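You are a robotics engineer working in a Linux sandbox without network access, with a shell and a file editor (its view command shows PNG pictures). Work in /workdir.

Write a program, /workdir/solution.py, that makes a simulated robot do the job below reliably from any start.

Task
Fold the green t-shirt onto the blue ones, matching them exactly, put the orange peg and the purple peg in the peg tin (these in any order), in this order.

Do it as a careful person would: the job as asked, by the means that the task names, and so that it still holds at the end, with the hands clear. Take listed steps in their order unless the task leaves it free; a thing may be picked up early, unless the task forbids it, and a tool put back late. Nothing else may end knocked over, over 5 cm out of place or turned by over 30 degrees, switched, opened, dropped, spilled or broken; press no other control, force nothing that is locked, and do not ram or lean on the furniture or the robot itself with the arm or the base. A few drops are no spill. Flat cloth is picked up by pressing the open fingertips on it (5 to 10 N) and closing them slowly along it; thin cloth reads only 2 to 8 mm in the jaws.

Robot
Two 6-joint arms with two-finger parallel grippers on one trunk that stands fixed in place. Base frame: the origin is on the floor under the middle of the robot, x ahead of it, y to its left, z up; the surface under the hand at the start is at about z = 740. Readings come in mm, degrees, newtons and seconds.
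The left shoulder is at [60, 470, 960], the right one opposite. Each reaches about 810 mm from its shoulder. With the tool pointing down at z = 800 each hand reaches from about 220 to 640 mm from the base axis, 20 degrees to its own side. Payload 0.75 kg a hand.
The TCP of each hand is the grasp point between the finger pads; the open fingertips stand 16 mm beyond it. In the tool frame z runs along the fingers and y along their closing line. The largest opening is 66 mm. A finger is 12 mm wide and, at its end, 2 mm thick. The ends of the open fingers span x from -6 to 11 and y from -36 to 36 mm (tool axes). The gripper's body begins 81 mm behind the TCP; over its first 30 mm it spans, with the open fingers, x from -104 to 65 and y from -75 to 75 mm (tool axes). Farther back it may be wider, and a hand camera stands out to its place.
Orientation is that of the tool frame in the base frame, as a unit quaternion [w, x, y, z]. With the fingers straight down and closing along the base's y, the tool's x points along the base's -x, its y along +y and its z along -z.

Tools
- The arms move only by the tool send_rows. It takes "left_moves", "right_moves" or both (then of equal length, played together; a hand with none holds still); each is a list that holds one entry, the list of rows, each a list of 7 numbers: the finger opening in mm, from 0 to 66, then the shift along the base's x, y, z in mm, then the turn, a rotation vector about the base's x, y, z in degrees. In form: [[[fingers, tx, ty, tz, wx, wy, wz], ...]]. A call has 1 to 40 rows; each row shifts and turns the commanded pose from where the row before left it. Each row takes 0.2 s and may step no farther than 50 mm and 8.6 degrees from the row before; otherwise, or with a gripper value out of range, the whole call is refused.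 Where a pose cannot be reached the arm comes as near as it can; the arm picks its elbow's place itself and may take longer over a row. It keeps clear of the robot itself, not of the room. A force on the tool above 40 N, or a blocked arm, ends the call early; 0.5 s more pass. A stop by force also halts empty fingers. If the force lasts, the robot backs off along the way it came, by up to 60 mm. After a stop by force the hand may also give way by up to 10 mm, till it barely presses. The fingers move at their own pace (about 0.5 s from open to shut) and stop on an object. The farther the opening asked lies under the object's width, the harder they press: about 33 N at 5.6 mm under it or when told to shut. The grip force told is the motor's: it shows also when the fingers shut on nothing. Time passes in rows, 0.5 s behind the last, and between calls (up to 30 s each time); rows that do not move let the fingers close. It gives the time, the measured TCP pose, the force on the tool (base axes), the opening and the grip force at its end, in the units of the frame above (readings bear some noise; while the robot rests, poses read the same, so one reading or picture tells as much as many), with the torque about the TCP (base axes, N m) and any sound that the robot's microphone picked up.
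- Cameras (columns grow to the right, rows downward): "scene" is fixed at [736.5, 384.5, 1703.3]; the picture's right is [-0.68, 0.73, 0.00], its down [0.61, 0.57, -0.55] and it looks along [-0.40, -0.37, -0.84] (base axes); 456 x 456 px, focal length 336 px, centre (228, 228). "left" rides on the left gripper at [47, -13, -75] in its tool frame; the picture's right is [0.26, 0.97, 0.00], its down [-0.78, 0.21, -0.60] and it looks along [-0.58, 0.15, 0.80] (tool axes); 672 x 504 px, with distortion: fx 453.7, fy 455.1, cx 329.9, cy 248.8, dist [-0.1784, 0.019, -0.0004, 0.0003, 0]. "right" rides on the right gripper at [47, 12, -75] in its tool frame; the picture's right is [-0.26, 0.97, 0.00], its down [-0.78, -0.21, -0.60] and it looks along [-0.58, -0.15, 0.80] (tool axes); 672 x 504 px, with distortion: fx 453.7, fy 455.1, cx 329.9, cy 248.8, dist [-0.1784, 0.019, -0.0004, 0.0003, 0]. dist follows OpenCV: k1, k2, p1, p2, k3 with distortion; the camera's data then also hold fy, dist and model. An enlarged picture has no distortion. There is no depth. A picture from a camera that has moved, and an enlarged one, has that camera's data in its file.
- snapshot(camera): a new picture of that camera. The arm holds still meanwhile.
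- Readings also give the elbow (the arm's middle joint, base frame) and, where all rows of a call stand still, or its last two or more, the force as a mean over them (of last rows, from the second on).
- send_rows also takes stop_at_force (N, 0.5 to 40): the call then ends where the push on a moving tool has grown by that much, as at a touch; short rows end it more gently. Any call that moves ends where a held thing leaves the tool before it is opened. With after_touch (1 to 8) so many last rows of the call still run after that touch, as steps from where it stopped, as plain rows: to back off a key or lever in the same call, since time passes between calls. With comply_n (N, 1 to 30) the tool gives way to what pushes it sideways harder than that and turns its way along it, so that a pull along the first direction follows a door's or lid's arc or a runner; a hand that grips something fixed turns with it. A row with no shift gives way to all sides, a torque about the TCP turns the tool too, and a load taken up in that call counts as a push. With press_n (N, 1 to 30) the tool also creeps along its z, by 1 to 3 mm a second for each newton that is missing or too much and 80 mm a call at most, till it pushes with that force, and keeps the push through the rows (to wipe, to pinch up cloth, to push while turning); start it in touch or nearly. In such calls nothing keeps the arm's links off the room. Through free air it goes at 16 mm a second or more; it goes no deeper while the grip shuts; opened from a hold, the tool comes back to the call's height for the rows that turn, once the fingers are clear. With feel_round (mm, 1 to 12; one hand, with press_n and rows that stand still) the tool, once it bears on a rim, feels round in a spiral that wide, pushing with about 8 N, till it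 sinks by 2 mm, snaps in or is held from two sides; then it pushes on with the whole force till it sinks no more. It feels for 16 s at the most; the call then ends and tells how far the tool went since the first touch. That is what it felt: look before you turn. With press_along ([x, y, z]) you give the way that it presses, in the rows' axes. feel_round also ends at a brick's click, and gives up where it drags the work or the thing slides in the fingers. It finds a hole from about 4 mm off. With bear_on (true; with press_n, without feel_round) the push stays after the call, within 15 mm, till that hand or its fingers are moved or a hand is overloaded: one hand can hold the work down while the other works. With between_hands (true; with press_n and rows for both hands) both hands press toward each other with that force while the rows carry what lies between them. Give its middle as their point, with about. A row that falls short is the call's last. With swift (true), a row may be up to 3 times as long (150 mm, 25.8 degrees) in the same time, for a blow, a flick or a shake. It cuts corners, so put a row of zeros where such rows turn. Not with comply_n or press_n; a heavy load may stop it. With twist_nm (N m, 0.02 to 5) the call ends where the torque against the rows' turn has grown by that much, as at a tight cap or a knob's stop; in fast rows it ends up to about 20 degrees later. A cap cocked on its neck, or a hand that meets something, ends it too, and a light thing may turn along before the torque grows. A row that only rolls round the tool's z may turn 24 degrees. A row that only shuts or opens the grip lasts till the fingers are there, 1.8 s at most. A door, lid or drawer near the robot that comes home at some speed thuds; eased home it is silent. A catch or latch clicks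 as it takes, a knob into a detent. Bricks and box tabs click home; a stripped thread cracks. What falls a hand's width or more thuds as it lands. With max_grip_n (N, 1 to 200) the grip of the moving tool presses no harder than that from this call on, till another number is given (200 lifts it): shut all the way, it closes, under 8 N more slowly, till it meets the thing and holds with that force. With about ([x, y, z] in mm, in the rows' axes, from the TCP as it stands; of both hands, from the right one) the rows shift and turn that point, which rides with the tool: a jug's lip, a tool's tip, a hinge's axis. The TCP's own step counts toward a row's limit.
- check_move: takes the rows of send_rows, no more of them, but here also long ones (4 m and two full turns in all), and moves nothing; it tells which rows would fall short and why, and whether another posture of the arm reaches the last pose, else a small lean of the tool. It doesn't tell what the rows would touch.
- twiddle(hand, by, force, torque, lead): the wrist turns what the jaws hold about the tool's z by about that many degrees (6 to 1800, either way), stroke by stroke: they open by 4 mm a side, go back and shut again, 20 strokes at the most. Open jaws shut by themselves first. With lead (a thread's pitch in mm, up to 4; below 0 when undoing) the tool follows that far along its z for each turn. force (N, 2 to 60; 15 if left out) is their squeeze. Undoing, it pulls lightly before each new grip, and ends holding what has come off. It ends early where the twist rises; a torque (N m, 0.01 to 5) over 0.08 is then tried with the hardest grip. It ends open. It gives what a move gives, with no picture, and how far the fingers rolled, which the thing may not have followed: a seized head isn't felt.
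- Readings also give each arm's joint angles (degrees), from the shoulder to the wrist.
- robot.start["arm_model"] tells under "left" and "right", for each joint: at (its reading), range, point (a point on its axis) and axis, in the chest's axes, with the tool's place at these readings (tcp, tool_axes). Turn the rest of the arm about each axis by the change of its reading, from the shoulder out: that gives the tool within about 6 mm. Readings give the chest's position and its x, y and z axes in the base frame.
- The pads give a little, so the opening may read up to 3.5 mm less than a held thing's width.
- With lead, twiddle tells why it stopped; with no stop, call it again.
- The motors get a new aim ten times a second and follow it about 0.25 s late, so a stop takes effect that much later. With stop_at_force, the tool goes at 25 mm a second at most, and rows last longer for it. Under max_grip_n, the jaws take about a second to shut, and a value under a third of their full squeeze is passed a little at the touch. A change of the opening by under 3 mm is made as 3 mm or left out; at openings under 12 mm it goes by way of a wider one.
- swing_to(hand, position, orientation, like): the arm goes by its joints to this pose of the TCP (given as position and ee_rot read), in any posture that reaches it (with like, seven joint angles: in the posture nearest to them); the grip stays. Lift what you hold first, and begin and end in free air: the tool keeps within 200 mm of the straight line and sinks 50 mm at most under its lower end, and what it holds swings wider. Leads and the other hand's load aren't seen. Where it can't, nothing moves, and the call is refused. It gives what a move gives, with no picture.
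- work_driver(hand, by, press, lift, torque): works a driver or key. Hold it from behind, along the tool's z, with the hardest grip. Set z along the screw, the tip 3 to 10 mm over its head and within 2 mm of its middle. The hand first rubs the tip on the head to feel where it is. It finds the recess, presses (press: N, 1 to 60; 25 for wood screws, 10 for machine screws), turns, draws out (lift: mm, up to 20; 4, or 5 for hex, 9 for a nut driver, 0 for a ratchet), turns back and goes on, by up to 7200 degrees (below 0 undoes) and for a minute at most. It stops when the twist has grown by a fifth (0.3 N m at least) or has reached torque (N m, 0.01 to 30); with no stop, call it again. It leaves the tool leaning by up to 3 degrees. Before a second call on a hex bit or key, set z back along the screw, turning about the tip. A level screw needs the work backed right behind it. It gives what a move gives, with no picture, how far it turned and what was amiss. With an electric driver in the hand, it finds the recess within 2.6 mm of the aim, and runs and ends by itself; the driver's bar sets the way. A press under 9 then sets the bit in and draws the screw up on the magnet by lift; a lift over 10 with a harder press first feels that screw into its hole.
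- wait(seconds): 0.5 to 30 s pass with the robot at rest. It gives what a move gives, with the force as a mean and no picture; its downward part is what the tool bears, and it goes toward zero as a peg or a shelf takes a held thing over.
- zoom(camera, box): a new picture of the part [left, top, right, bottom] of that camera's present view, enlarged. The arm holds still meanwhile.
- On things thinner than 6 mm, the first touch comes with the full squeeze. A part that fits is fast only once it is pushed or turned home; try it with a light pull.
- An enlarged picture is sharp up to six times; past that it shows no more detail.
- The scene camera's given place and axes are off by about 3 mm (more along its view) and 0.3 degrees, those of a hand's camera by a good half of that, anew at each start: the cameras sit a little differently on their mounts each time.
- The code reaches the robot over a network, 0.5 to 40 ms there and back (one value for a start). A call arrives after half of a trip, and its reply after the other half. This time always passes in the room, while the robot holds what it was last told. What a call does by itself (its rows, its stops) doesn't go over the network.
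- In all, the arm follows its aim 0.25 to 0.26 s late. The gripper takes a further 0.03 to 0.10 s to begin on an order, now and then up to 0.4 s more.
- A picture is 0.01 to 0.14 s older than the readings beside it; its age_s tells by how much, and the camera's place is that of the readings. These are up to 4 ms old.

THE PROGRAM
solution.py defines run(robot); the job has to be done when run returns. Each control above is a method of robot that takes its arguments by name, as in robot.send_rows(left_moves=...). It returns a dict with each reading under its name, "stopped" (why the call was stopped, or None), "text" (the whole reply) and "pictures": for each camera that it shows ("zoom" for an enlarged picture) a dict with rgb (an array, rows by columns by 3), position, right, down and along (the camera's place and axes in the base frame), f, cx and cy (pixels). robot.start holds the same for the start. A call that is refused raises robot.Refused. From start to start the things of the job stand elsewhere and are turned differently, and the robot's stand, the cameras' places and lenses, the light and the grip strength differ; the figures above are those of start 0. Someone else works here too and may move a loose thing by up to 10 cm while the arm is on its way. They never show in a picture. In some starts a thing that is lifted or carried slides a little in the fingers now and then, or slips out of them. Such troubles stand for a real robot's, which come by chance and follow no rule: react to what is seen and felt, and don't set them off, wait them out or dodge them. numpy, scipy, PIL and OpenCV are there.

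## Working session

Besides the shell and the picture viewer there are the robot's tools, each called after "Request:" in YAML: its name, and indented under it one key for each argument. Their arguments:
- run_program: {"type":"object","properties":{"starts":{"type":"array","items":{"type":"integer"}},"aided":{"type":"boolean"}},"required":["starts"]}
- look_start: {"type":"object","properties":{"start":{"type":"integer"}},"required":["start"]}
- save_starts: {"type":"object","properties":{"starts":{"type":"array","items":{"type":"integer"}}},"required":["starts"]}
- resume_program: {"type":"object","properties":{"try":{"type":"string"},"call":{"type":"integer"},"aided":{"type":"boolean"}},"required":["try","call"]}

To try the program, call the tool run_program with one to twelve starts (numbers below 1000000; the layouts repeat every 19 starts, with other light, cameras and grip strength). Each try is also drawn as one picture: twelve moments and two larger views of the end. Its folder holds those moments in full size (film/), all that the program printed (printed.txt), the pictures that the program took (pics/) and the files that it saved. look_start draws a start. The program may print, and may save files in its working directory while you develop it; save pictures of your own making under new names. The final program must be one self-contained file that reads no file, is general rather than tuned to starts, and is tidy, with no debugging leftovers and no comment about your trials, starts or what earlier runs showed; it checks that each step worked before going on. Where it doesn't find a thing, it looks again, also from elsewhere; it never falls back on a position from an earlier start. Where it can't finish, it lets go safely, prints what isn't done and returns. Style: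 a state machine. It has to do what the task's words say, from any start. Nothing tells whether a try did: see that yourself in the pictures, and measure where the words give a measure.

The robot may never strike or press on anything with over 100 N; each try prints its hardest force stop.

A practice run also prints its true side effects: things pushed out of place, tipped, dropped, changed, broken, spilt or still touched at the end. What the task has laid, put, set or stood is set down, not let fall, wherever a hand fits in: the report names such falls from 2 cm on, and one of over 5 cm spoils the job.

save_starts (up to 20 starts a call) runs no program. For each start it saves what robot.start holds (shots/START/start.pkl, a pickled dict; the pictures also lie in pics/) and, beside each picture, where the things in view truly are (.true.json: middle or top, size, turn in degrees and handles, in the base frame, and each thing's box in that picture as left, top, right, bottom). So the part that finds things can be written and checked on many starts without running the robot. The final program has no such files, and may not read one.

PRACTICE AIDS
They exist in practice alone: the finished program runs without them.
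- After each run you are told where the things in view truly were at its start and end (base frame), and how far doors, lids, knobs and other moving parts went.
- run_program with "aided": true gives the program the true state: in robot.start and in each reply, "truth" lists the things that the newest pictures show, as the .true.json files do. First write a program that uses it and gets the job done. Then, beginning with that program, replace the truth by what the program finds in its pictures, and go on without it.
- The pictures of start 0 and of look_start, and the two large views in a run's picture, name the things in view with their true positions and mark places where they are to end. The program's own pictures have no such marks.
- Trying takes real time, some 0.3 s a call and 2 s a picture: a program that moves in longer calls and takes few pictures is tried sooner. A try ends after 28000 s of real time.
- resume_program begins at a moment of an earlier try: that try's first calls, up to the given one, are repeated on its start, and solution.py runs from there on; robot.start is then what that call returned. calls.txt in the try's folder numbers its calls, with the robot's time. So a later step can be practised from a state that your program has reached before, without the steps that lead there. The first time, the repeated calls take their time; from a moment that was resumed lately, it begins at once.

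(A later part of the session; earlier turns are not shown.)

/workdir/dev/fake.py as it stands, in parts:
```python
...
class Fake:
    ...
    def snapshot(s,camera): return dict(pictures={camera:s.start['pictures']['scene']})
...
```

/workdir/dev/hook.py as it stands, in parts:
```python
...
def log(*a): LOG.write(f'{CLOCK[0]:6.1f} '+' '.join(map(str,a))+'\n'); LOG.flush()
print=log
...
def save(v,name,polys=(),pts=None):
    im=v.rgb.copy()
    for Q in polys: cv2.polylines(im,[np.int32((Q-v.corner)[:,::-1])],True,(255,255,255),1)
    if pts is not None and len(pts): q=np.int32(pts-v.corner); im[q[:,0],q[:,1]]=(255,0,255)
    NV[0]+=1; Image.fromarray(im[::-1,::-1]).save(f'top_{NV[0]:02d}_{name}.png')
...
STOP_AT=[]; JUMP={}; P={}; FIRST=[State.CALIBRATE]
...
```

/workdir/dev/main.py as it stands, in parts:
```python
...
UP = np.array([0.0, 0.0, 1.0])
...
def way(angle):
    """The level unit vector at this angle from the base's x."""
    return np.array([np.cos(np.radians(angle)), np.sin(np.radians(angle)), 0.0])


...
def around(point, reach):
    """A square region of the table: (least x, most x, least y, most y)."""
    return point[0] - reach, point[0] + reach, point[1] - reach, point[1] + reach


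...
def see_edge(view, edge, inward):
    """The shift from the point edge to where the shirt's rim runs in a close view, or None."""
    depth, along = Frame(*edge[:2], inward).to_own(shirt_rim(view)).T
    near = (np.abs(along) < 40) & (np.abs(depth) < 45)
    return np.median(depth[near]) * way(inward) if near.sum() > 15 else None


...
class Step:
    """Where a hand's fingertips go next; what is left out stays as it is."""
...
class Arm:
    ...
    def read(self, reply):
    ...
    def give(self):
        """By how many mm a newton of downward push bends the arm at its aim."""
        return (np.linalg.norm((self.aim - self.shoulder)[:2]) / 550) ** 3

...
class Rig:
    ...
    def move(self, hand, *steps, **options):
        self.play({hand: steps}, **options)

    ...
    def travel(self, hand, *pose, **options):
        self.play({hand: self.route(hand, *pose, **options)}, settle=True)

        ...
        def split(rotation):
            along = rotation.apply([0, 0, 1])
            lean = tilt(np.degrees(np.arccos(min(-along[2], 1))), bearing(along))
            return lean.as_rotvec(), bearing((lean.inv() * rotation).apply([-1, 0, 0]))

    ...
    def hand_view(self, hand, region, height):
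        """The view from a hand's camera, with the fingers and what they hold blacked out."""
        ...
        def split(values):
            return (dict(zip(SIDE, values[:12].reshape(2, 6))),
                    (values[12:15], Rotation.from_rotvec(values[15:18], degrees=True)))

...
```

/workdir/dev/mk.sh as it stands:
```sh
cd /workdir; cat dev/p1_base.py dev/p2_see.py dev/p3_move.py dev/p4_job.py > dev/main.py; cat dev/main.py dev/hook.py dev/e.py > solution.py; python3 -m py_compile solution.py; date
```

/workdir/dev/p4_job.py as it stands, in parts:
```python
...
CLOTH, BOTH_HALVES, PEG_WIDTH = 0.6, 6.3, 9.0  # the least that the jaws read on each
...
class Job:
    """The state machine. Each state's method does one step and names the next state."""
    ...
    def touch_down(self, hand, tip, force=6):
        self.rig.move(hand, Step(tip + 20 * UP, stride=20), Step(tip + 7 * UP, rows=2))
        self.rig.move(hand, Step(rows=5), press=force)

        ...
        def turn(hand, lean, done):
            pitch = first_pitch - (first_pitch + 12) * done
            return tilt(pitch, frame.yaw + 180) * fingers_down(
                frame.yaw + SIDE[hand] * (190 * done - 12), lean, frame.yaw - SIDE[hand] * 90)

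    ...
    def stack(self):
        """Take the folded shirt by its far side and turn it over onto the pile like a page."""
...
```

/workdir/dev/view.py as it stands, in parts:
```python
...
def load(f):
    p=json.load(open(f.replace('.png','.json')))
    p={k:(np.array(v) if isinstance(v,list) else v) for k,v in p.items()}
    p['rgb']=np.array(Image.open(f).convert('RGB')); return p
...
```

View /workdir/pics/v.png

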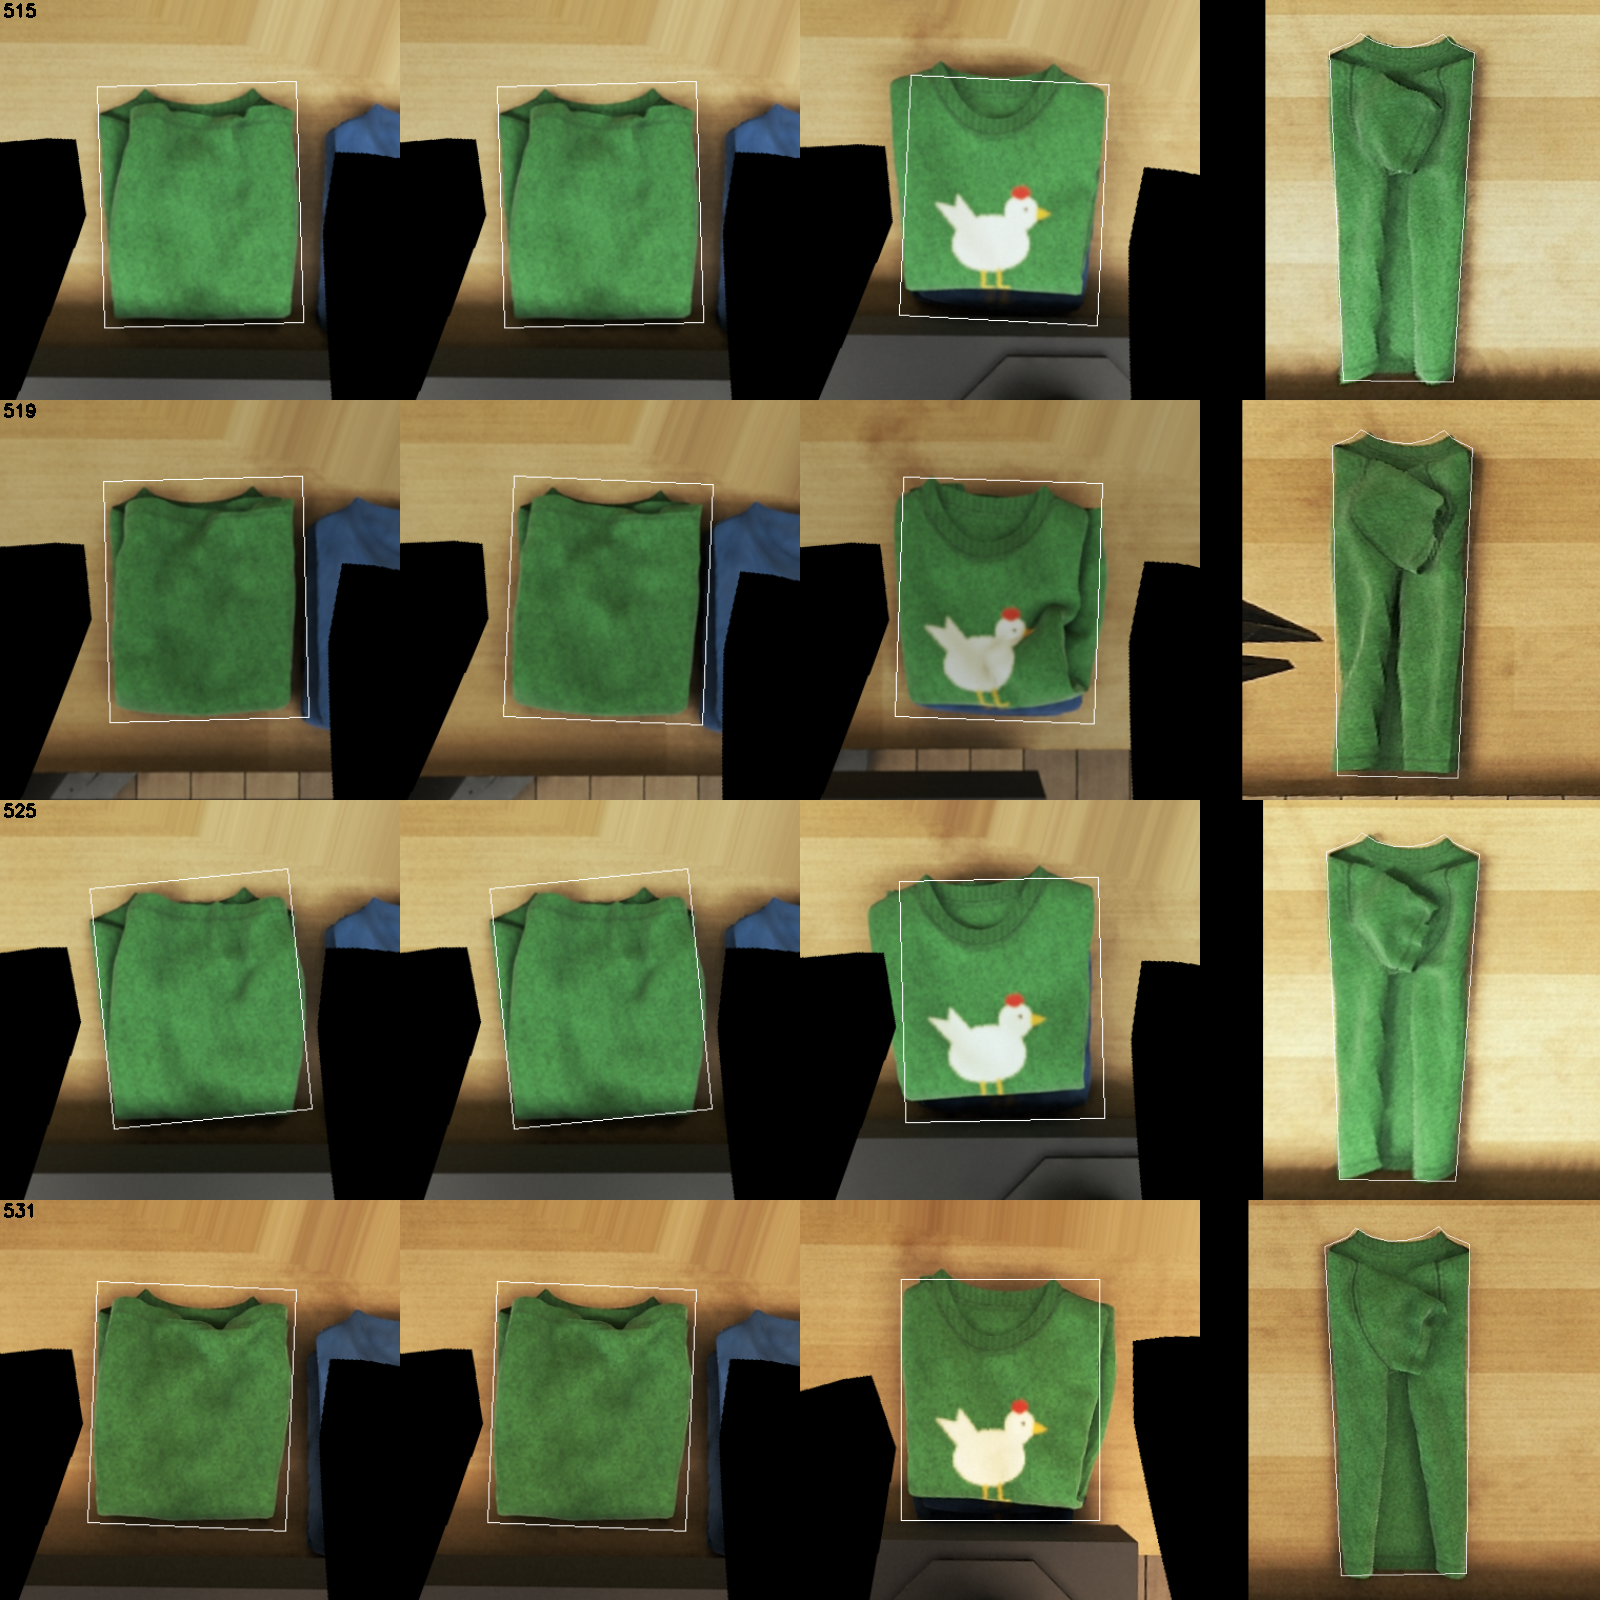

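```bash
cd /workdir; python3 -c "
import json
J=json.load(open('runs/037_start525/end.json'))
for k in ('green t-shirt','folded blue t-shirt'): print(J['truth'][k])
"; for s in 525 531; do echo == $s; sed -n '/STATE FOLD_LEFT/,/STATE BRING_ALONG/p' runs/037_start$s/log.txt | cut -c1-230 | grep -v "park<" ; done; cat dev/stg.py
```

```text
{'name': 'green t-shirt', 'centre': [304.0, -375.0, 795.0], 'corners': [[212.0, -467.0, 800.0], [391.0, -472.0, 812.0], [401.0, -279.0, 782.0], [200.0, -302.0, 789.0]], 'top_z': 822.0, 'own_corners': [[390.0, -309.0, 786.0], [400.0, -407.0, 791.0], [341.0, -340.0, 786.0], [331.0, -395.0, 790.0]], 'lies_open': 0.26, 'neck': [402.0, -373.0, 793.0]}
{'name': 'folded blue t-shirt', 'centre': [295.0, -390.0, 771.0], 'size': [189.0, 229.0, 21.0], 'yaw': -89.0, 'tilt': 0, 'foot_top_z': [761.0, 782.0]}
== 525
 105.6 STATE FOLD_LEFT call 81
 107.7   travel<pinch l tip=[537. 263. 801.] e=[-7. -2. -4.] Fz=3 w=41.8 
 108.7   pinch<fold_side l tip=[541. 263. 777.] e=[-3. -2. -3.] Fz=2 w=41.8 
 108.7 SEE shift [-1. -1.  0.]
 110.1   touch_down<pinch l tip=[541. 265. 746.] e=[-2.  1. -1.] Fz=2 w=41.8 
 111.6   touch_down<pinch l tip=[542. 264. 741.] e=[-0.  0.  6.] Fz=10 w=41.6 press 
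 113.3   pinch<fold_side l tip=[550. 245. 742.] e=[7. 2. 4.] Fz=8 w=2.4 press 
 117.5   fold_side<fold_left l tip=[564. -17. 766.] e=[ 3.  1. -6.] Fz=2 w=2.2 
 119.7   fold_side<fold_left l tip=[532. -16. 830.] e=[  0.   2. -12.] Fz=-2 w=35.2 
 119.7 STATE INSPECT call 89
 122.2 SEE strip (205,25,-1.0) [76. 99.] share 0.96 | true c [447, 22] hem [225, -30, 746] [229, 78, 746] neck [638, 19, 742] top 767
 122.2 STATE FOLD_HEM call 91
 126.7   travel<pinch r tip=[248. -54. 803.] e=[-0. -4. -5.] Fz=2 w=47.2 
 127.6   pinch<fold_hem r tip=[247. -52. 781.] e=[-2. -2. -2.] Fz=2 w=47.2 
 127.6 SEE edge [0. 4. 0.]
 129.0   touch_down<pinch r tip=[253. -41. 753.] e=[4. 5. 3.] Fz=2 w=47.2 
 130.5   touch_down<pinch r tip=[253. -40. 745.] e=[4. 6. 7.] Fz=14 w=48.2 press 
 132.2   pinch<fold_hem r tip=[251. -17. 745.] e=[6. 6. 3.] Fz=7 w=8.4 press 
 134.7   fold_hem<run r tip=[256. -25. 752.] e=[ 6.  3. -4.] Fz=3 w=7.0 
 136.8   travel<pinch l tip=[251. 101. 805.] e=[-0.  1. -3.] Fz=2 w=46.8 
 137.8   pinch<fold_hem l tip=[251.  99. 781.] e=[ 0.  0. -2.] Fz=2 w=46.8 
 137.8 SEE edge [ -0. -14.   0.]
 139.2   touch_down<pinch l tip=[254.  78. 753.] e=[ 3. -7.  3.] Fz=1 w=46.8 
 140.7   touch_down<pinch l tip=[254.  78. 744.] e=[ 3. -7.  5.] Fz=14 w=47.6 press 
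 142.4   pinch<fold_hem l tip=[251.  55. 744.] e=[ 5. -7.  3.] Fz=9 w=7.2 press 
 144.8   fold_hem<run l tip=[254.  60. 755.] e=[ 2. -8. -1.] Fz=2 w=6.6 
 152.3   fold_hem<run r tip=[593. -37. 771.] e=[ 5.  0. -4.] Fz=1 w=5.0 
 152.3   fold_hem<run l tip=[591.  55. 770.] e=[ 0. -3. -5.] Fz=3 w=6.2 
 154.9   release_edges<fold_hem r tip=[ 594. -117.  854.] e=[  0.  -0. -11.] Fz=-2 w=24.0 
 154.9   release_edges<fold_hem l tip=[594. 138. 853.] e=[ -4.   0. -12.] Fz=-2 w=24.4 
 154.9 STATE INSPECT call 107
 162.3 SEE packet (539,21,-2.1) [96.] share 1.00 | true c [531, 20] hem [620, -45, 760] [630, 59, 762] neck [634, 24, 742] top 779
 162.3 STATE BRING_ALONGSIDE call 109
== 531
 109.5 STATE FOLD_LEFT call 84
 112.8   travel<pinch l tip=[540. 245. 796.] e=[-9.  2. -9.] Fz=1 w=42.2 
 113.7   pinch<fold_side l tip=[539. 246. 772.] e=[-10.   3.  -8.] Fz=2 w=42.2 
 113.7 SEE shift [-3. -1.  0.]
 115.1   touch_down<pinch l tip=[542. 242. 745.] e=[-4.  1. -2.] Fz=3 w=42.2 
 116.6   touch_down<pinch l tip=[543. 241. 744.] e=[-3.  0.  6.] Fz=10 w=42.0 press 
 118.3   pinch<fold_side l tip=[549. 221. 744.] e=[3. 0. 5.] Fz=8 w=2.2 press 
 122.3   fold_side<fold_left l tip=[556. -40. 759.] e=[ -8.   0. -13.] Fz=2 w=1.9 
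 124.4   fold_side<fold_left l tip=[532. -44. 834.] e=[-3. -3. -8.] Fz=-2 w=34.8 
 124.4 STATE INSPECT call 92
 127.9 SEE strip (211,-2,1.1) [81. 94.] share 0.98 | true c [447, 3] hem [229, -69, 754] [227, 70, 753] neck [643, 1, 742] top 769
 127.9 STATE FOLD_HEM call 94
 130.9   travel<pinch r tip=[256. -78. 804.] e=[-2.  2. -4.] Fz=1 w=47.3 
 131.8   pinch<fold_hem r tip=[255. -80. 782.] e=[-3.  0. -1.] Fz=2 w=47.3 
 131.8 SEE edge [-0.  8.  0.]
 133.2   touch_down<pinch r tip=[261. -68. 752.] e=[4. 5. 2.] Fz=3 w=47.3 
 134.7   touch_down<pinch r tip=[262. -67. 743.] e=[4. 6. 5.] Fz=13 w=48.0 press 
 136.4   pinch<fold_hem r tip=[259. -43. 743.] e=[6. 7. 3.] Fz=8 w=6.7 press 
 138.9   fold_hem<run r tip=[260. -48. 754.] e=[ 1.  6. -2.] Fz=1 w=6.0 
 142.1   travel<pinch l tip=[249.  82. 803.] e=[-5.  4. -5.] Fz=1 w=47.0 
 143.0   pinch<fold_hem l tip=[248.  82. 779.] e=[-6.  4. -4.] Fz=2 w=47.0 
 143.0 SEE edge [ 0. -3.  0.]
 144.4   touch_down<pinch l tip=[255.  71. 751.] e=[ 1. -4.  2.] Fz=2 w=47.0 
 145.9   touch_down<pinch l tip=[256.  71. 744.] e=[ 2. -5.  5.] Fz=13 w=47.5 press 
 147.6   pinch<fold_hem l tip=[258.  44. 745.] e=[ 8. -8.  3.] Fz=8 w=6.5 press 
 149.9   fold_hem<run l tip=[259.  52. 754.] e=[ 3. -5. -2.] Fz=2 w=6.0 
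 157.7   fold_hem<run r tip=[597. -59. 772.] e=[ 0. -1. -3.] Fz=2 w=5.8 
 157.7   fold_hem<run l tip=[597.  52. 771.] e=[ 3. -1. -4.] Fz=3 w=6.0 
 160.2   release_edges<fold_hem r tip=[ 601. -142.  854.] e=[ -4.  -4. -11.] Fz=-2 w=23.8 
 160.2   release_edges<fold_hem l tip=[602. 135. 856.] e=[ 2.  1. -9.] Fz=-2 w=24.0 
 160.2 STATE INSPECT call 110
 167.6 SEE packet (546,-1,2.1) [98.] share 0.99 | true c [534, 3] hem [638, -67, 761] [628, 70, 763] neck [641, 0, 742] top 781
 167.6 STATE BRING_ALONGSIDE call 112
"""python3 dev/stg.py RUN keys: hem middle minus neck (in y) and hem gap at each stage; end neck vs pile"""
import sys,glob,re,ast,numpy as np
for d in sorted(glob.glob(f'/workdir/runs/{sys.argv[1]}_*'),key=lambda d:(int(d.split('start')[1])%19,int(d.split('start')[1]))):
    L=open(d+'/log.txt').read().split('\n'); P=ast.literal_eval(L[0][7:]); out=[]
    for name,i,tag in (('SEE strip',0,'S'),('NOTE halved',0,'H'),('SEE packet',0,'P'),('SEE packet',-1,'P2'),('NOTE grabbed',0,'G'),('NOTE laid',0,'L'),('SEE end',-1,'E')):
        c=[l for l in L if name in l and 'true hem' in l]
        if not c: continue
        m=re.search(r'true hem (\[.*?\]) (\[.*?\]) neck (\[.*?\]) top (\d+)',c[i])
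        a,b,n=[np.array(ast.literal_eval(m.group(i))) for i in (1,2,3)]
        out.append(f"{tag} {(a[1]+b[1])/2-n[1]:+3.0f}/{np.linalg.norm((a-b)[:2]):3.0f}")
    B=re.findall(r'blue (\[.*?\]) (-?[\d.]+)','\n'.join(L))
    if B:
        c=np.array(ast.literal_eval(B[-1][0])); y=np.radians(float(B[-1][1])+90); y=(y+np.pi/2)%np.pi-np.pi/2; R=np.array([[np.cos(y),np.sin(y)],[-np.sin(y),np.cos(y)]])
        out.append('| neck %+.0f,%+.0f hem %+.0f,%+.0f top %s'%(*(R@(n[:2]-c)-(100,0)),*(R@((a+b)[:2]/2-c)),m.group(4)))
    w=re.findall(r'pinch<stack.* w=([\d.]+)','\n'.join(L))
    print(d.split('start')[1],int(d.split('start')[1])%19,[P[k] for k in sys.argv[2:]],' '.join(out),'w',*w)
```

```bash
cd /workdir; for d in runs/03[1-7]_*; do echo $d $(sed -n '/STATE STACK/,$p' $d/log.txt | grep "pinch<stack" | grep -v "w=6[4-6]" | grep -v "w=2[3-6]" | sed 's/.*w=//' | tr '\n' ' ') $(grep "SEE end" $d/log.txt | sed 's/.*top //' | cut -c1-3); done | sed 's/runs\///' | paste - - - 
```

```text
031_start304 6.7 16	031_start305 7.6 19	031_start306 6.5 17
031_start307 6.1 7.8 21	031_start309 6.4 20	031_start310 7.3 21
031_start311	031_start312 8.0 20	031_start316 7.0 22
031_start317 8.2 21	031_start318	031_start319 7.6 18
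032_start323 7.6 17	032_start324 7.4 16	032_start331 8.9 19
032_start342 6.3 7.0 16	032_start343 7.0 20	032_start350 6.8 19
032_start361 6.0 4.6 7.8 21	032_start362 8.1 17	032_start369 7.4 19
032_start380 6.5 17	032_start381 8.6 19	032_start388 7.1 19
033_start401 4.2 7.4 835	033_start404 4.2 6.1 7.6 818	033_start408 6.8 827
033_start420 8.8 825	033_start423 7.9 833	033_start427 3.6 7.0 836
033_start439 4.2 6.5 818	033_start442 3.5 3.8 7.7 843	033_start446 6.5 822
033_start458 4.2 4.2 6.4 819	033_start461 8.2 822	033_start465 7.2 819
034_start477 7.0 817 817 817 818	034_start478 7.9 821 821 821	034_start482 4.3 8.5 822 823 823 823
034_start485 8.4 833 832 831 831	034_start489 6.8 824 824 824 824	034_start490 7.6 823 822 822
034_start494 7.0 819 818 818 818	034_start496 6.8 818 818 819 820	034_start498 6.1 6.5 827 826 825 825
034_start506 7.7 815 819 820 821	034_start507 8.1 841 838 837 837	034_start510 7.0 824 823 823 823
035_start506 7.4 819	036_start506 7.4 819	037_start513 7.0 823
037_start514 6.5 822	037_start515 6.8 818	037_start516 7.8 832
037_start519 6.2 6.7 842	037_start521 6.2 6.8 822	037_start524 7.6 837
037_start525 7.2 822	037_start526 7.6 830	037_start529 7.0 818
037_start530 8.4 830	037_start531 8.4 826	
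```

```bash
cd /workdir; cat > dev/hemo.py <<'E'
"""hem offset by stage (aided runs)"""
import sys,glob,re,ast,numpy as np
def parse(l):
    m=re.search(r'true c (\[.*?\]) hem (\[.*?\]) (\[.*?\]) neck (\[.*?\]) top (\d+)',l)
    return [np.array(ast.literal_eval(m.group(i))) for i in range(1,6)] if m else None
rows=[]
for run in sys.argv[1:]:
  for d in sorted(glob.glob(f'/workdir/runs/{run}_*'),key=lambda d:int(d.split('start')[1])):
    L=open(d+'/log.txt').read().split('\n'); P=ast.literal_eval(re.sub(r'array','',L[0][7:])) if 'array' not in L[0] else {}
    g=lambda n:[l for l in L if n in l and 'true c' in l]
    try:
        i0=max(i for i,l in enumerate(L) if 'STATE FOLD_HEM' in l)
        sl=[l for l in L[:i0] if 'SEE strip' in l][-1]; S=parse(sl); H=parse([l for l in L[i0:] if 'SEE packet' in l][0]); X=parse(g('SEE extent')[-1]); E=parse(g('SEE end')[0])
    except Exception as e: continue
    f=[float(x) for x in re.search(r'strip \((.*?)\)',sl).group(1).split(',')]
    w=[float(x) for x in re.search(r'\) \[(.*?)\]',sl).group(1).split()]
    est=f[1]+434*np.sin(np.radians(f[2]))
    tips=[float(re.search(r'tip=\[\s*\S+\s+(\S+)',l).group(1)) for l in L[i0:] if 'fold_hem<run' in l]
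    off=lambda T:(T[1][1]+T[2][1])/2-T[3][1]; gap=lambda T:np.linalg.norm((T[1]-T[2])[:2])
    pw=re.findall(r'pinch<stack.* w=([\d.]+)','\n'.join(L)); pw=[x for x in pw if float(x)<15]
    s=int(d.split('start')[1])
    print(run,s,'%2d'%(s%19),'land',P.get('HEM_LANDING',-8),'w',w,'scene err %+3.0f drift %+3.0f tips-est %+3.0f hem-tips %+3.0f sep %3.0f'%(est-S[3][1],H[3][1]-S[3][1],np.mean(tips[-2:])-est,(H[1][1]+H[2][1])/2-np.mean(tips[-2:]),tips[-1]-tips[-2]),
      'off H %+3.0f X %+3.0f E %+3.0f'%(off(H),off(X),off(E)),'gap %3.0f %3.0f %3.0f'%(gap(S),gap(H),gap(E)),'top',E[4],*pw)
    rows.append((est-S[3][1],H[3][1]-S[3][1],np.mean(tips[-2:])-est-P.get('HEM_LANDING',-8),(H[1][1]+H[2][1])/2-np.mean(tips[-2:]),off(H)-P.get('HEM_LANDING',-8),off(E)-off(X)))
print(np.round(np.mean(rows,0),1),np.round(np.std(rows,0),1))
E
python3 dev/hemo.py 032 033 034 037
```

```text
033 401  2 land -17 w [76.0, 99.0] scene err +10 drift  +2 tips-est -20 hem-tips  -8 sep  95 off H -20 X -21 E  +4 gap 112 103  86 top 835 4.2 7.4
033 404  5 land -17 w [84.0, 99.0] scene err +12 drift  -1 tips-est -15 hem-tips  +0 sep 108 off H  -2 X  -3 E  +4 gap 112 117 114 top 818 4.2 6.1 7.6
033 408  9 land -17 w [77.0, 100.0] scene err  +3 drift  +1 tips-est -20 hem-tips  +8 sep 103 off H -10 X  -8 E  +7 gap 118 109 109 top 827 6.8
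033 420  2 land -8 w [81.0, 94.0] scene err  -4 drift  +5 tips-est -11 hem-tips  -4 sep 107 off H -23 X -22 E +14 gap 125 100 121 top 825 8.8
033 423  5 land -8 w [76.0, 94.0] scene err  +0 drift  +3 tips-est  -8 hem-tips +11 sep 104 off H  +0 X  +0 E -16 gap 117 104 141 top 833 7.9
033 427  9 land -8 w [75.0, 98.0] scene err +10 drift  +6 tips-est  -9 hem-tips  +9 sep  92 off H  +4 X  +4 E -18 gap 112 100 120 top 836 3.6 7.0
033 439  2 land -17 w [74.0, 94.0] scene err  +6 drift  +4 tips-est -17 hem-tips  -2 sep  92 off H -17 X -16 E +24 gap 122 118 129 top 818 4.2 6.5
033 442  5 land -17 w [79.0, 94.0] scene err  +6 drift  +3 tips-est -16 hem-tips +10 sep 105 off H  -4 X  -6 E -26 gap 119 117 140 top 843 3.5 3.8 7.7
033 446  9 land -17 w [70.0, 93.0] scene err  -2 drift  -3 tips-est -20 hem-tips +10 sep  96 off H  -8 X  -6 E +20 gap 113 109 123 top 822 6.5
033 458  2 land -8 w [77.0, 90.0] scene err  -6 drift  +5 tips-est  -8 hem-tips  +0 sep  95 off H -18 X -14 E +19 gap 111 104 116 top 819 4.2 4.2 6.4
033 461  5 land -8 w [82.0, 92.0] scene err  -3 drift  +3 tips-est  -8 hem-tips  +6 sep 105 off H  -9 X  -8 E  -4 gap 127 124 135 top 822 8.2
033 465  9 land -8 w [76.0, 91.0] scene err  -2 drift  +0 tips-est  -9 hem-tips  +2 sep  88 off H  -8 X -10 E  +6 gap 122 107 118 top 819 7.2
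034 477  2 land -8 w [76.0, 91.0] scene err  +2 drift  -2 tips-est  -9 hem-tips  -4 sep 100 off H  -9 X -10 E +10 gap 109 101  97 top 817 7.0
034 478  3 land -8 w [74.0, 95.0] scene err  +7 drift  +1 tips-est  -5 hem-tips  +6 sep 100 off H  +8 X  +8 E -18 gap 115 109 128 top 821 7.9
034 482  7 land -8 w [69.0, 87.0] scene err  +2 drift  +5 tips-est -11 hem-tips  -2 sep  91 off H -15 X -13 E  -4 gap 103  96  97 top 822 4.3 8.5
034 485 10 land -8 w [82.0, 92.0] scene err  +2 drift  +3 tips-est  -7 hem-tips  +0 sep  98 off H  -8 X -10 E  -6 gap 130 123 141 top 833 8.4
034 489 14 land -8 w [75.0, 88.0] scene err  +6 drift  -2 tips-est  -6 hem-tips  -2 sep  98 off H  +0 X  -4 E -13 gap 106  93 101 top 824 6.8
034 490 15 land -8 w [78.0, 97.0] scene err  +6 drift  +5 tips-est  -6 hem-tips  +5 sep 107 off H  +0 X  +0 E -17 gap 125 118 139 top 823 7.6
034 494  0 land -8 w [71.0, 93.0] scene err  -0 drift  +0 tips-est  -8 hem-tips  -0 sep  89 off H  -9 X  -6 E  -7 gap 116 106 122 top 819 7.0
034 496  2 land -8 w [72.0, 91.0] scene err  -2 drift  +2 tips-est  -3 hem-tips  -1 sep  94 off H  -8 X  -8 E  +0 gap  91  96 104 top 818 6.8
034 498  4 land -8 w [81.0, 103.0] scene err  +5 drift  +0 tips-est  -9 hem-tips -10 sep 105 off H -14 X -12 E +10 gap 127 107  98 top 827 6.1 6.5
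034 506 12 land -8 w [72.0, 87.0] scene err  +4 drift  -2 tips-est -10 hem-tips -12 sep  95 off H -16 X -14 E  +8 gap 112 108 120 top 815 7.7
034 507 13 land -8 w [81.0, 95.0] scene err  +3 drift  -1 tips-est  -8 hem-tips  +4 sep 110 off H  +0 X  -2 E -18 gap 125 100 132 top 841 8.1
034 510 16 land -8 w [78.0, 90.0] scene err  +8 drift  +7 tips-est -11 hem-tips +18 sep 112 off H  +8 X  +8 E -32 gap  98 105 136 top 824 7.0
037 513  0 land -8 w [74.0, 97.0] scene err  +3 drift  +5 tips-est  -7 hem-tips  -3 sep  97 off H -12 X -12 E  -2 gap 113 102 125 top 823 7.0
037 514  1 land -8 w [74.0, 91.0] scene err  -1 drift  -1 tips-est  -9 hem-tips  -8 sep  96 off H -16 X -16 E  +5 gap 106 105 119 top 822 6.5
037 515  2 land -8 w [72.0, 94.0] scene err  +0 drift  +2 tips-est  -9 hem-tips  -0 sep  92 off H -12 X -12 E  +2 gap 118 101 117 top 818 6.8
037 516  3 land -8 w [78.0, 92.0] scene err  -7 drift  +1 tips-est  -9 hem-tips +10 sep 100 off H  -6 X  -7 E -10 gap 127 111 136 top 832 7.8
037 519  6 land -8 w [78.0, 91.0] scene err  +0 drift  +2 tips-est  -7 hem-tips +18 sep 102 off H  +9 X +10 E -34 gap 105  95 134 top 842 6.2 6.7
037 521  8 land -8 w [75.0, 93.0] scene err  +9 drift  +0 tips-est  -9 hem-tips  -0 sep 102 off H  -0 X  +2 E  -6 gap 127 110 121 top 822 6.2 6.8
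037 524 11 land -8 w [80.0, 89.0] scene err  -2 drift  +3 tips-est  -6 hem-tips  -8 sep 109 off H -19 X -20 E  -2 gap 124 110 135 top 837 7.6
037 525 12 land -8 w [76.0, 99.0] scene err  -2 drift  +5 tips-est  -8 hem-tips  -2 sep  92 off H -17 X -18 E +15 gap 108 104  99 top 822 7.2
037 526 13 land -8 w [67.0, 92.0] scene err  +9 drift  +0 tips-est  -8 hem-tips  -0 sep  84 off H  +0 X  +2 E -21 gap  98  97 107 top 830 7.6
037 529 16 land -8 w [77.0, 97.0] scene err  -1 drift  +0 tips-est  -9 hem-tips  +0 sep 107 off H -10 X -10 E  +8 gap 121 104  99 top 818 7.0
037 530 17 land -8 w [73.0, 93.0] scene err  +3 drift  +1 tips-est -10 hem-tips +24 sep  95 off H +16 X +15 E -22 gap  70  74 100 top 830 8.4
037 531 18 land -8 w [81.0, 94.0] scene err  +5 drift  -1 tips-est -10 hem-tips  +5 sep 111 off H  +2 X  +2 E -23 gap 139 137 162 top 826 8.4
[ 2.5  1.7 -0.4  2.3  2.8  2.8] [ 4.7  2.6  1.8  7.9  9.2 22.7]
```

```bash
cd /workdir; python3 -c "
from PIL import Image
print(Image.open('runs/037_start524/film.png').size, Image.open('runs/037_start524/film/'+sorted(__import__('os').listdir('runs/037_start524/film'))[-1]).size)"; ls runs/037_start524/pics | tail -30 | grep png | tr '\n' ' '; python3 dev/seq.py 037 516,519,524,526,530,531 530x3 end:0
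```

```text
(1280, 1000) (640, 400)
166_zoom.png 169_left.png 182_zoom.png 183_zoom.png 184_zoom.png 188_right.png 197_right.png 202_right.png 204_zoom.png 208_left.png 222_zoom.png 224_zoom.png 227_right.png 236_right.png 242_right.png 
```

View /workdir/pics/v.png

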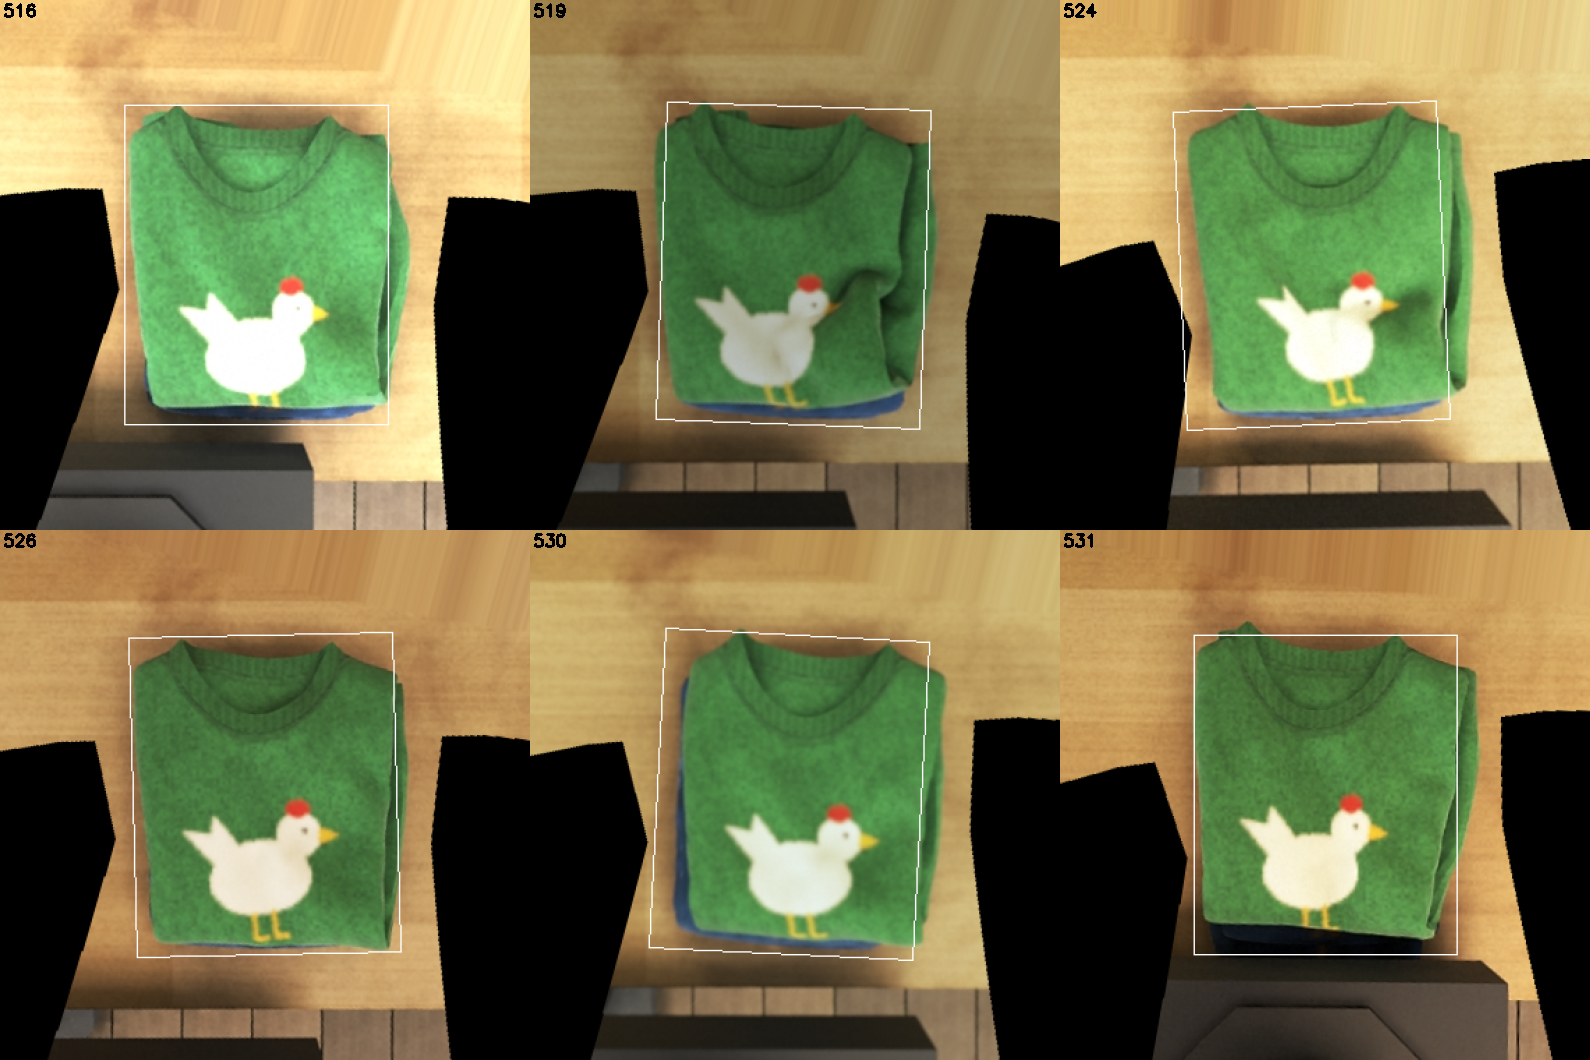

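View /workdir/runs/037_start524/film.png

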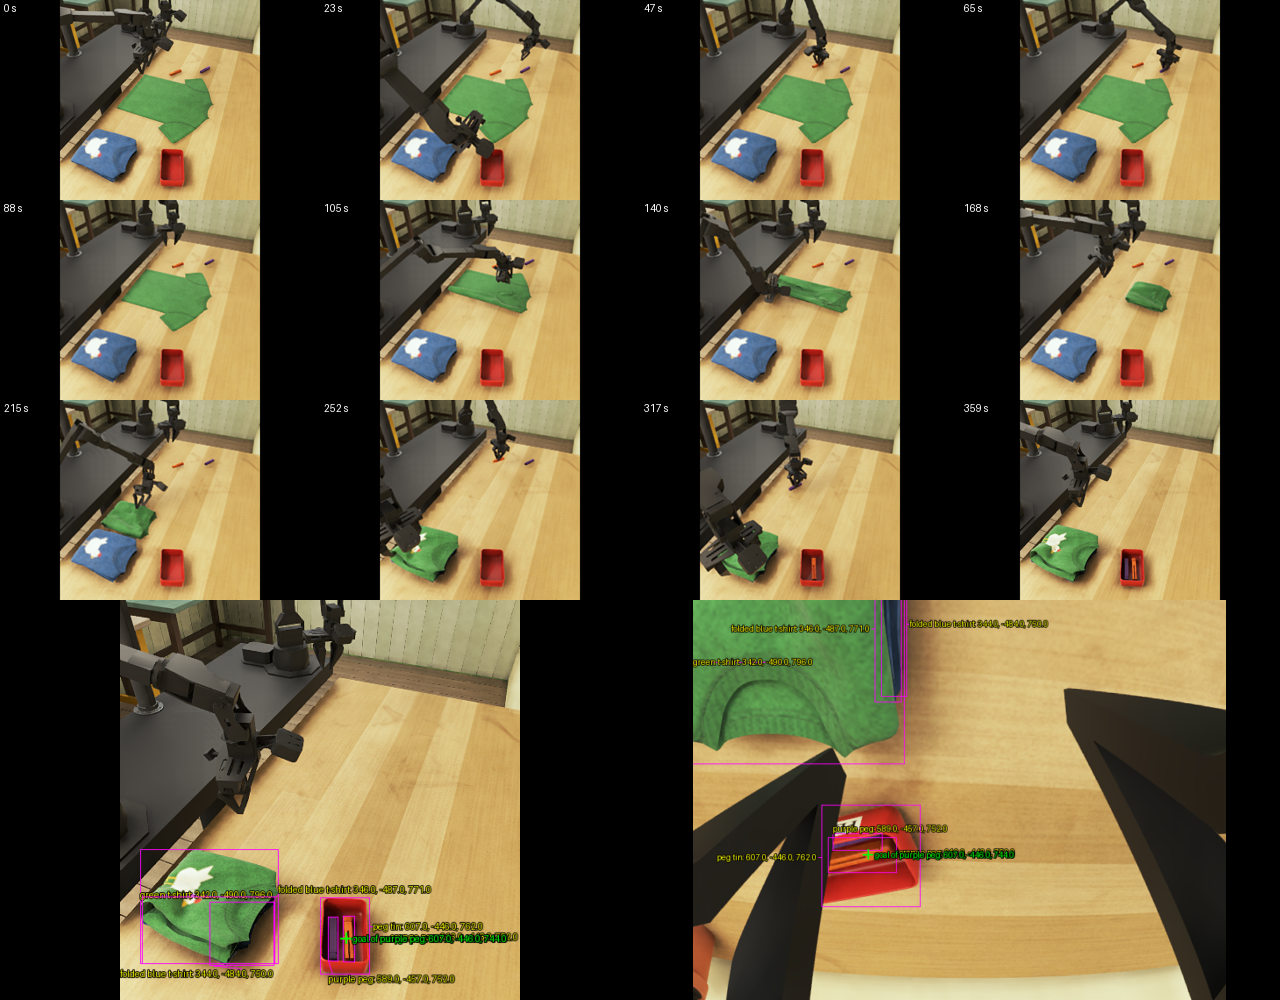

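```bash
cd /workdir; for d in runs/033_*; do echo $d $(head -1 $d/log.txt); done; python3 dev/seq.py 033 - 266x6 extent:-1 end:0
```

```text
runs/033_start401 0.0 {'HEM_LANDING': -17, 'STACK_LEAN': 35}
runs/033_start404 0.0 {'HEM_LANDING': -17, 'STACK_LEAN': 35}
runs/033_start408 0.0 {'HEM_LANDING': -17, 'STACK_LEAN': 35}
runs/033_start420 0.0 {'HEM_LANDING': -8, 'STACK_LEAN': 43}
runs/033_start423 0.0 {'HEM_LANDING': -8, 'STACK_LEAN': 43}
runs/033_start427 0.0 {'HEM_LANDING': -8, 'STACK_LEAN': 43}
runs/033_start439 0.0 {'HEM_LANDING': -17, 'STACK_LEAN': 43}
runs/033_start442 0.0 {'HEM_LANDING': -17, 'STACK_LEAN': 43}
runs/033_start446 0.0 {'HEM_LANDING': -17, 'STACK_LEAN': 43}
runs/033_start458 0.0 {'HEM_LANDING': -8, 'STACK_LEAN': 35}
runs/033_start461 0.0 {'HEM_LANDING': -8, 'STACK_LEAN': 35}
runs/033_start465 0.0 {'HEM_LANDING': -8, 'STACK_LEAN': 35}
```

View /workdir/pics/v.png

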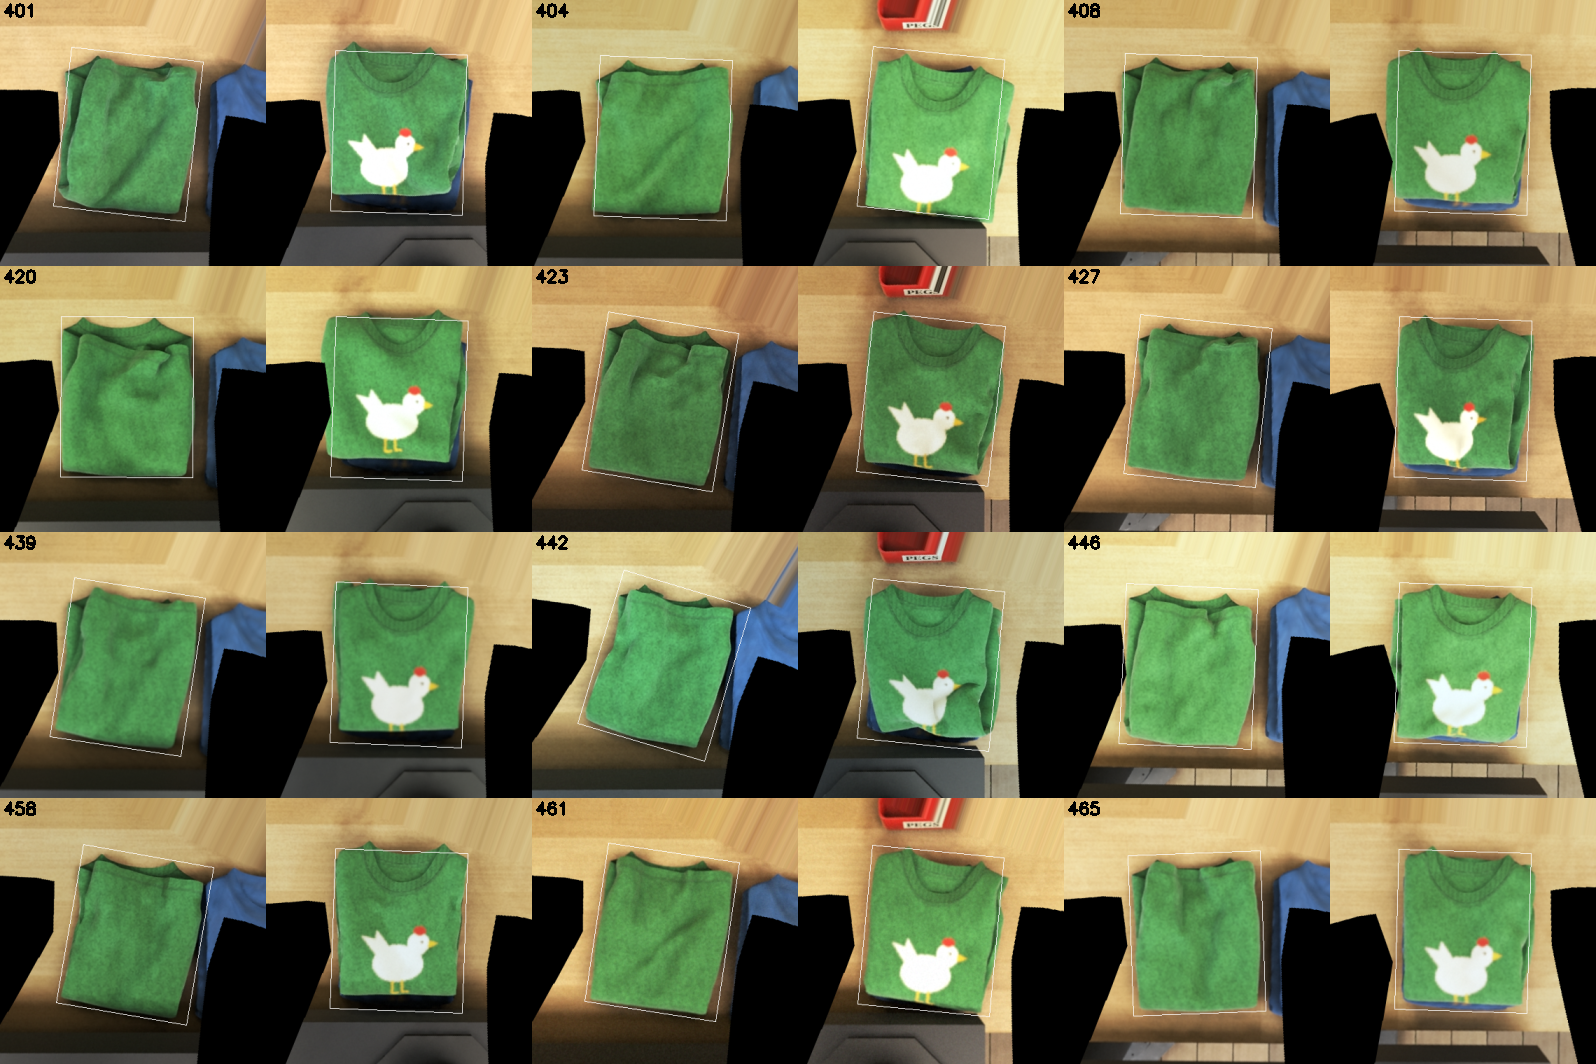

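```bash
cd /workdir
grep "STATE STACK\|STATE BRING" runs/037_start524/log.txt runs/037_start531/log.txt runs/037_start519/log.txt runs/037_start516/log.txt
cat > dev/e.py <<'E'
RESUME=['037']
def snap(job,name):
    im=job.rig.robot.snapshot(camera='right')['pictures']['right']['rgb']
    NV[0]+=1; Image.fromarray(im).save(f'top_{NV[0]:02d}_{name}.png')
def pinch(self, hand, grip, inward, turn, opening, bite=None, thickness=0.0, least=CLOTH):
        arm, across = self.rig.arm[hand], turn.apply([0, 1, 0])
        back = across * np.sign(across @ way(inward)) * (-1, -1, 1)
        hover = grip + back * opening / 2 + thickness / 2 * UP
        self.rig.travel(hand, hover + 65 * UP, turn, opening)
        self.rig.move(hand, Step(hover + 40 * UP, rows=2), settle=True)
        view = self.rig.hand_view(hand, around(hover, 65 + 1.25 * thickness), 5 + thickness / 3)
        shift = see_edge(view, grip - bite * way(inward), inward)
        grip = grip + shift
        self.touch_down(hand, grip + back * opening / 2); snap(self,'c')
        closing = arm.aim + max(arm.push - 12, 0) * arm.give() * UP - back * (opening - 13) / 2
        a0=arm.aim.copy()
        for t in (.25,.5,.75,1):
            self.rig.move(hand, Step(a0+t*(closing-a0), opening=opening+t*(13-opening))); snap(self,'c')
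        self.rig.move(hand, Step(closing - 6.5 * back * (1, 1, 0), opening=0), Step(rows=2)); snap(self,'c')
        return grip
def setup():
    Job.pinch=pinch; STOP_AT.append('FETCH_PEG'); SPLIT.append(1)
E
sh dev/mk.sh
```

```text
runs/037_start524/log.txt: 168.1 STATE BRING_ALONGSIDE call 108
runs/037_start524/log.txt: 183.6 STATE BRING_ALONGSIDE call 116
runs/037_start524/log.txt: 204.2 STATE STACK call 122
runs/037_start531/log.txt: 167.6 STATE BRING_ALONGSIDE call 112
runs/037_start531/log.txt: 187.7 STATE BRING_ALONGSIDE call 121
runs/037_start531/log.txt: 208.8 STATE STACK call 128
runs/037_start519/log.txt: 186.0 STATE BRING_ALONGSIDE call 117
runs/037_start519/log.txt: 202.4 STATE BRING_ALONGSIDE call 125
runs/037_start519/log.txt: 223.4 STATE STACK call 131
runs/037_start519/log.txt: 245.7 STATE BRING_ALONGSIDE call 140
runs/037_start519/log.txt: 267.6 STATE STACK call 146
runs/037_start516/log.txt: 138.9 STATE BRING_ALONGSIDE call 92
runs/037_start516/log.txt: 155.6 STATE BRING_ALONGSIDE call 100
runs/037_start516/log.txt: 177.3 STATE STACK call 106
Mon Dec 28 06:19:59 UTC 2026
```

Request:
resume_program:
  try: "037_start524"
  call: 122
  aided: true

```text
start 524: the program ran to its end; ended at 243 s after 36 calls; force stops 0; side effects: none; picture: runs/038_start524/film.png
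truly, at the start (base frame, mm): green t-shirt middle [463.0, -70.0, 742.0], its own corners (two of the hem, then the upper outer ends) [[231.0, -237.0, 742.0], [232.0, 96.0, 742.0], [578.0, 182.0, 743.0], [578.0, -323.0, 743.0]], the middle of its top edge [666.0, -70.0, 742.0], 100% lying open; orange peg middle [402.0, 181.0, 748.0], turned -123.0 degrees; wash tin top [607.0, -446.0, 744.0], turned -70.0 degrees; purple peg middle [568.0, 286.0, 748.0], turned 64.0 degrees; folded blue t-shirt middle [346.0, -487.0, 771.0], turned -89.0 degrees; folded blue t-shirt middle [344.0, -484.0, 750.0], turned -91.0 degrees; peg tin middle [607.0, -446.0, 762.0], turned -70.0 degrees
truly, at the end (base frame, mm): green t-shirt middle [339.0, -495.0, 795.0], its own corners (two of the hem, then the upper outer ends) [[436.0, -421.0, 789.0], [424.0, -555.0, 786.0], [368.0, -433.0, 794.0], [361.0, -530.0, 790.0]], the middle of its top edge [447.0, -491.0, 790.0], 27% lying open; orange peg middle [388.0, 270.0, 748.0], turned -124.0 degrees; wash tin top [607.0, -446.0, 744.0], turned -70.0 degrees; purple peg middle [573.0, 391.0, 748.0], turned 63.0 degrees; folded blue t-shirt middle [346.0, -487.0, 771.0], turned -89.0 degrees; folded blue t-shirt middle [344.0, -484.0, 750.0], turned -91.0 degrees
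```

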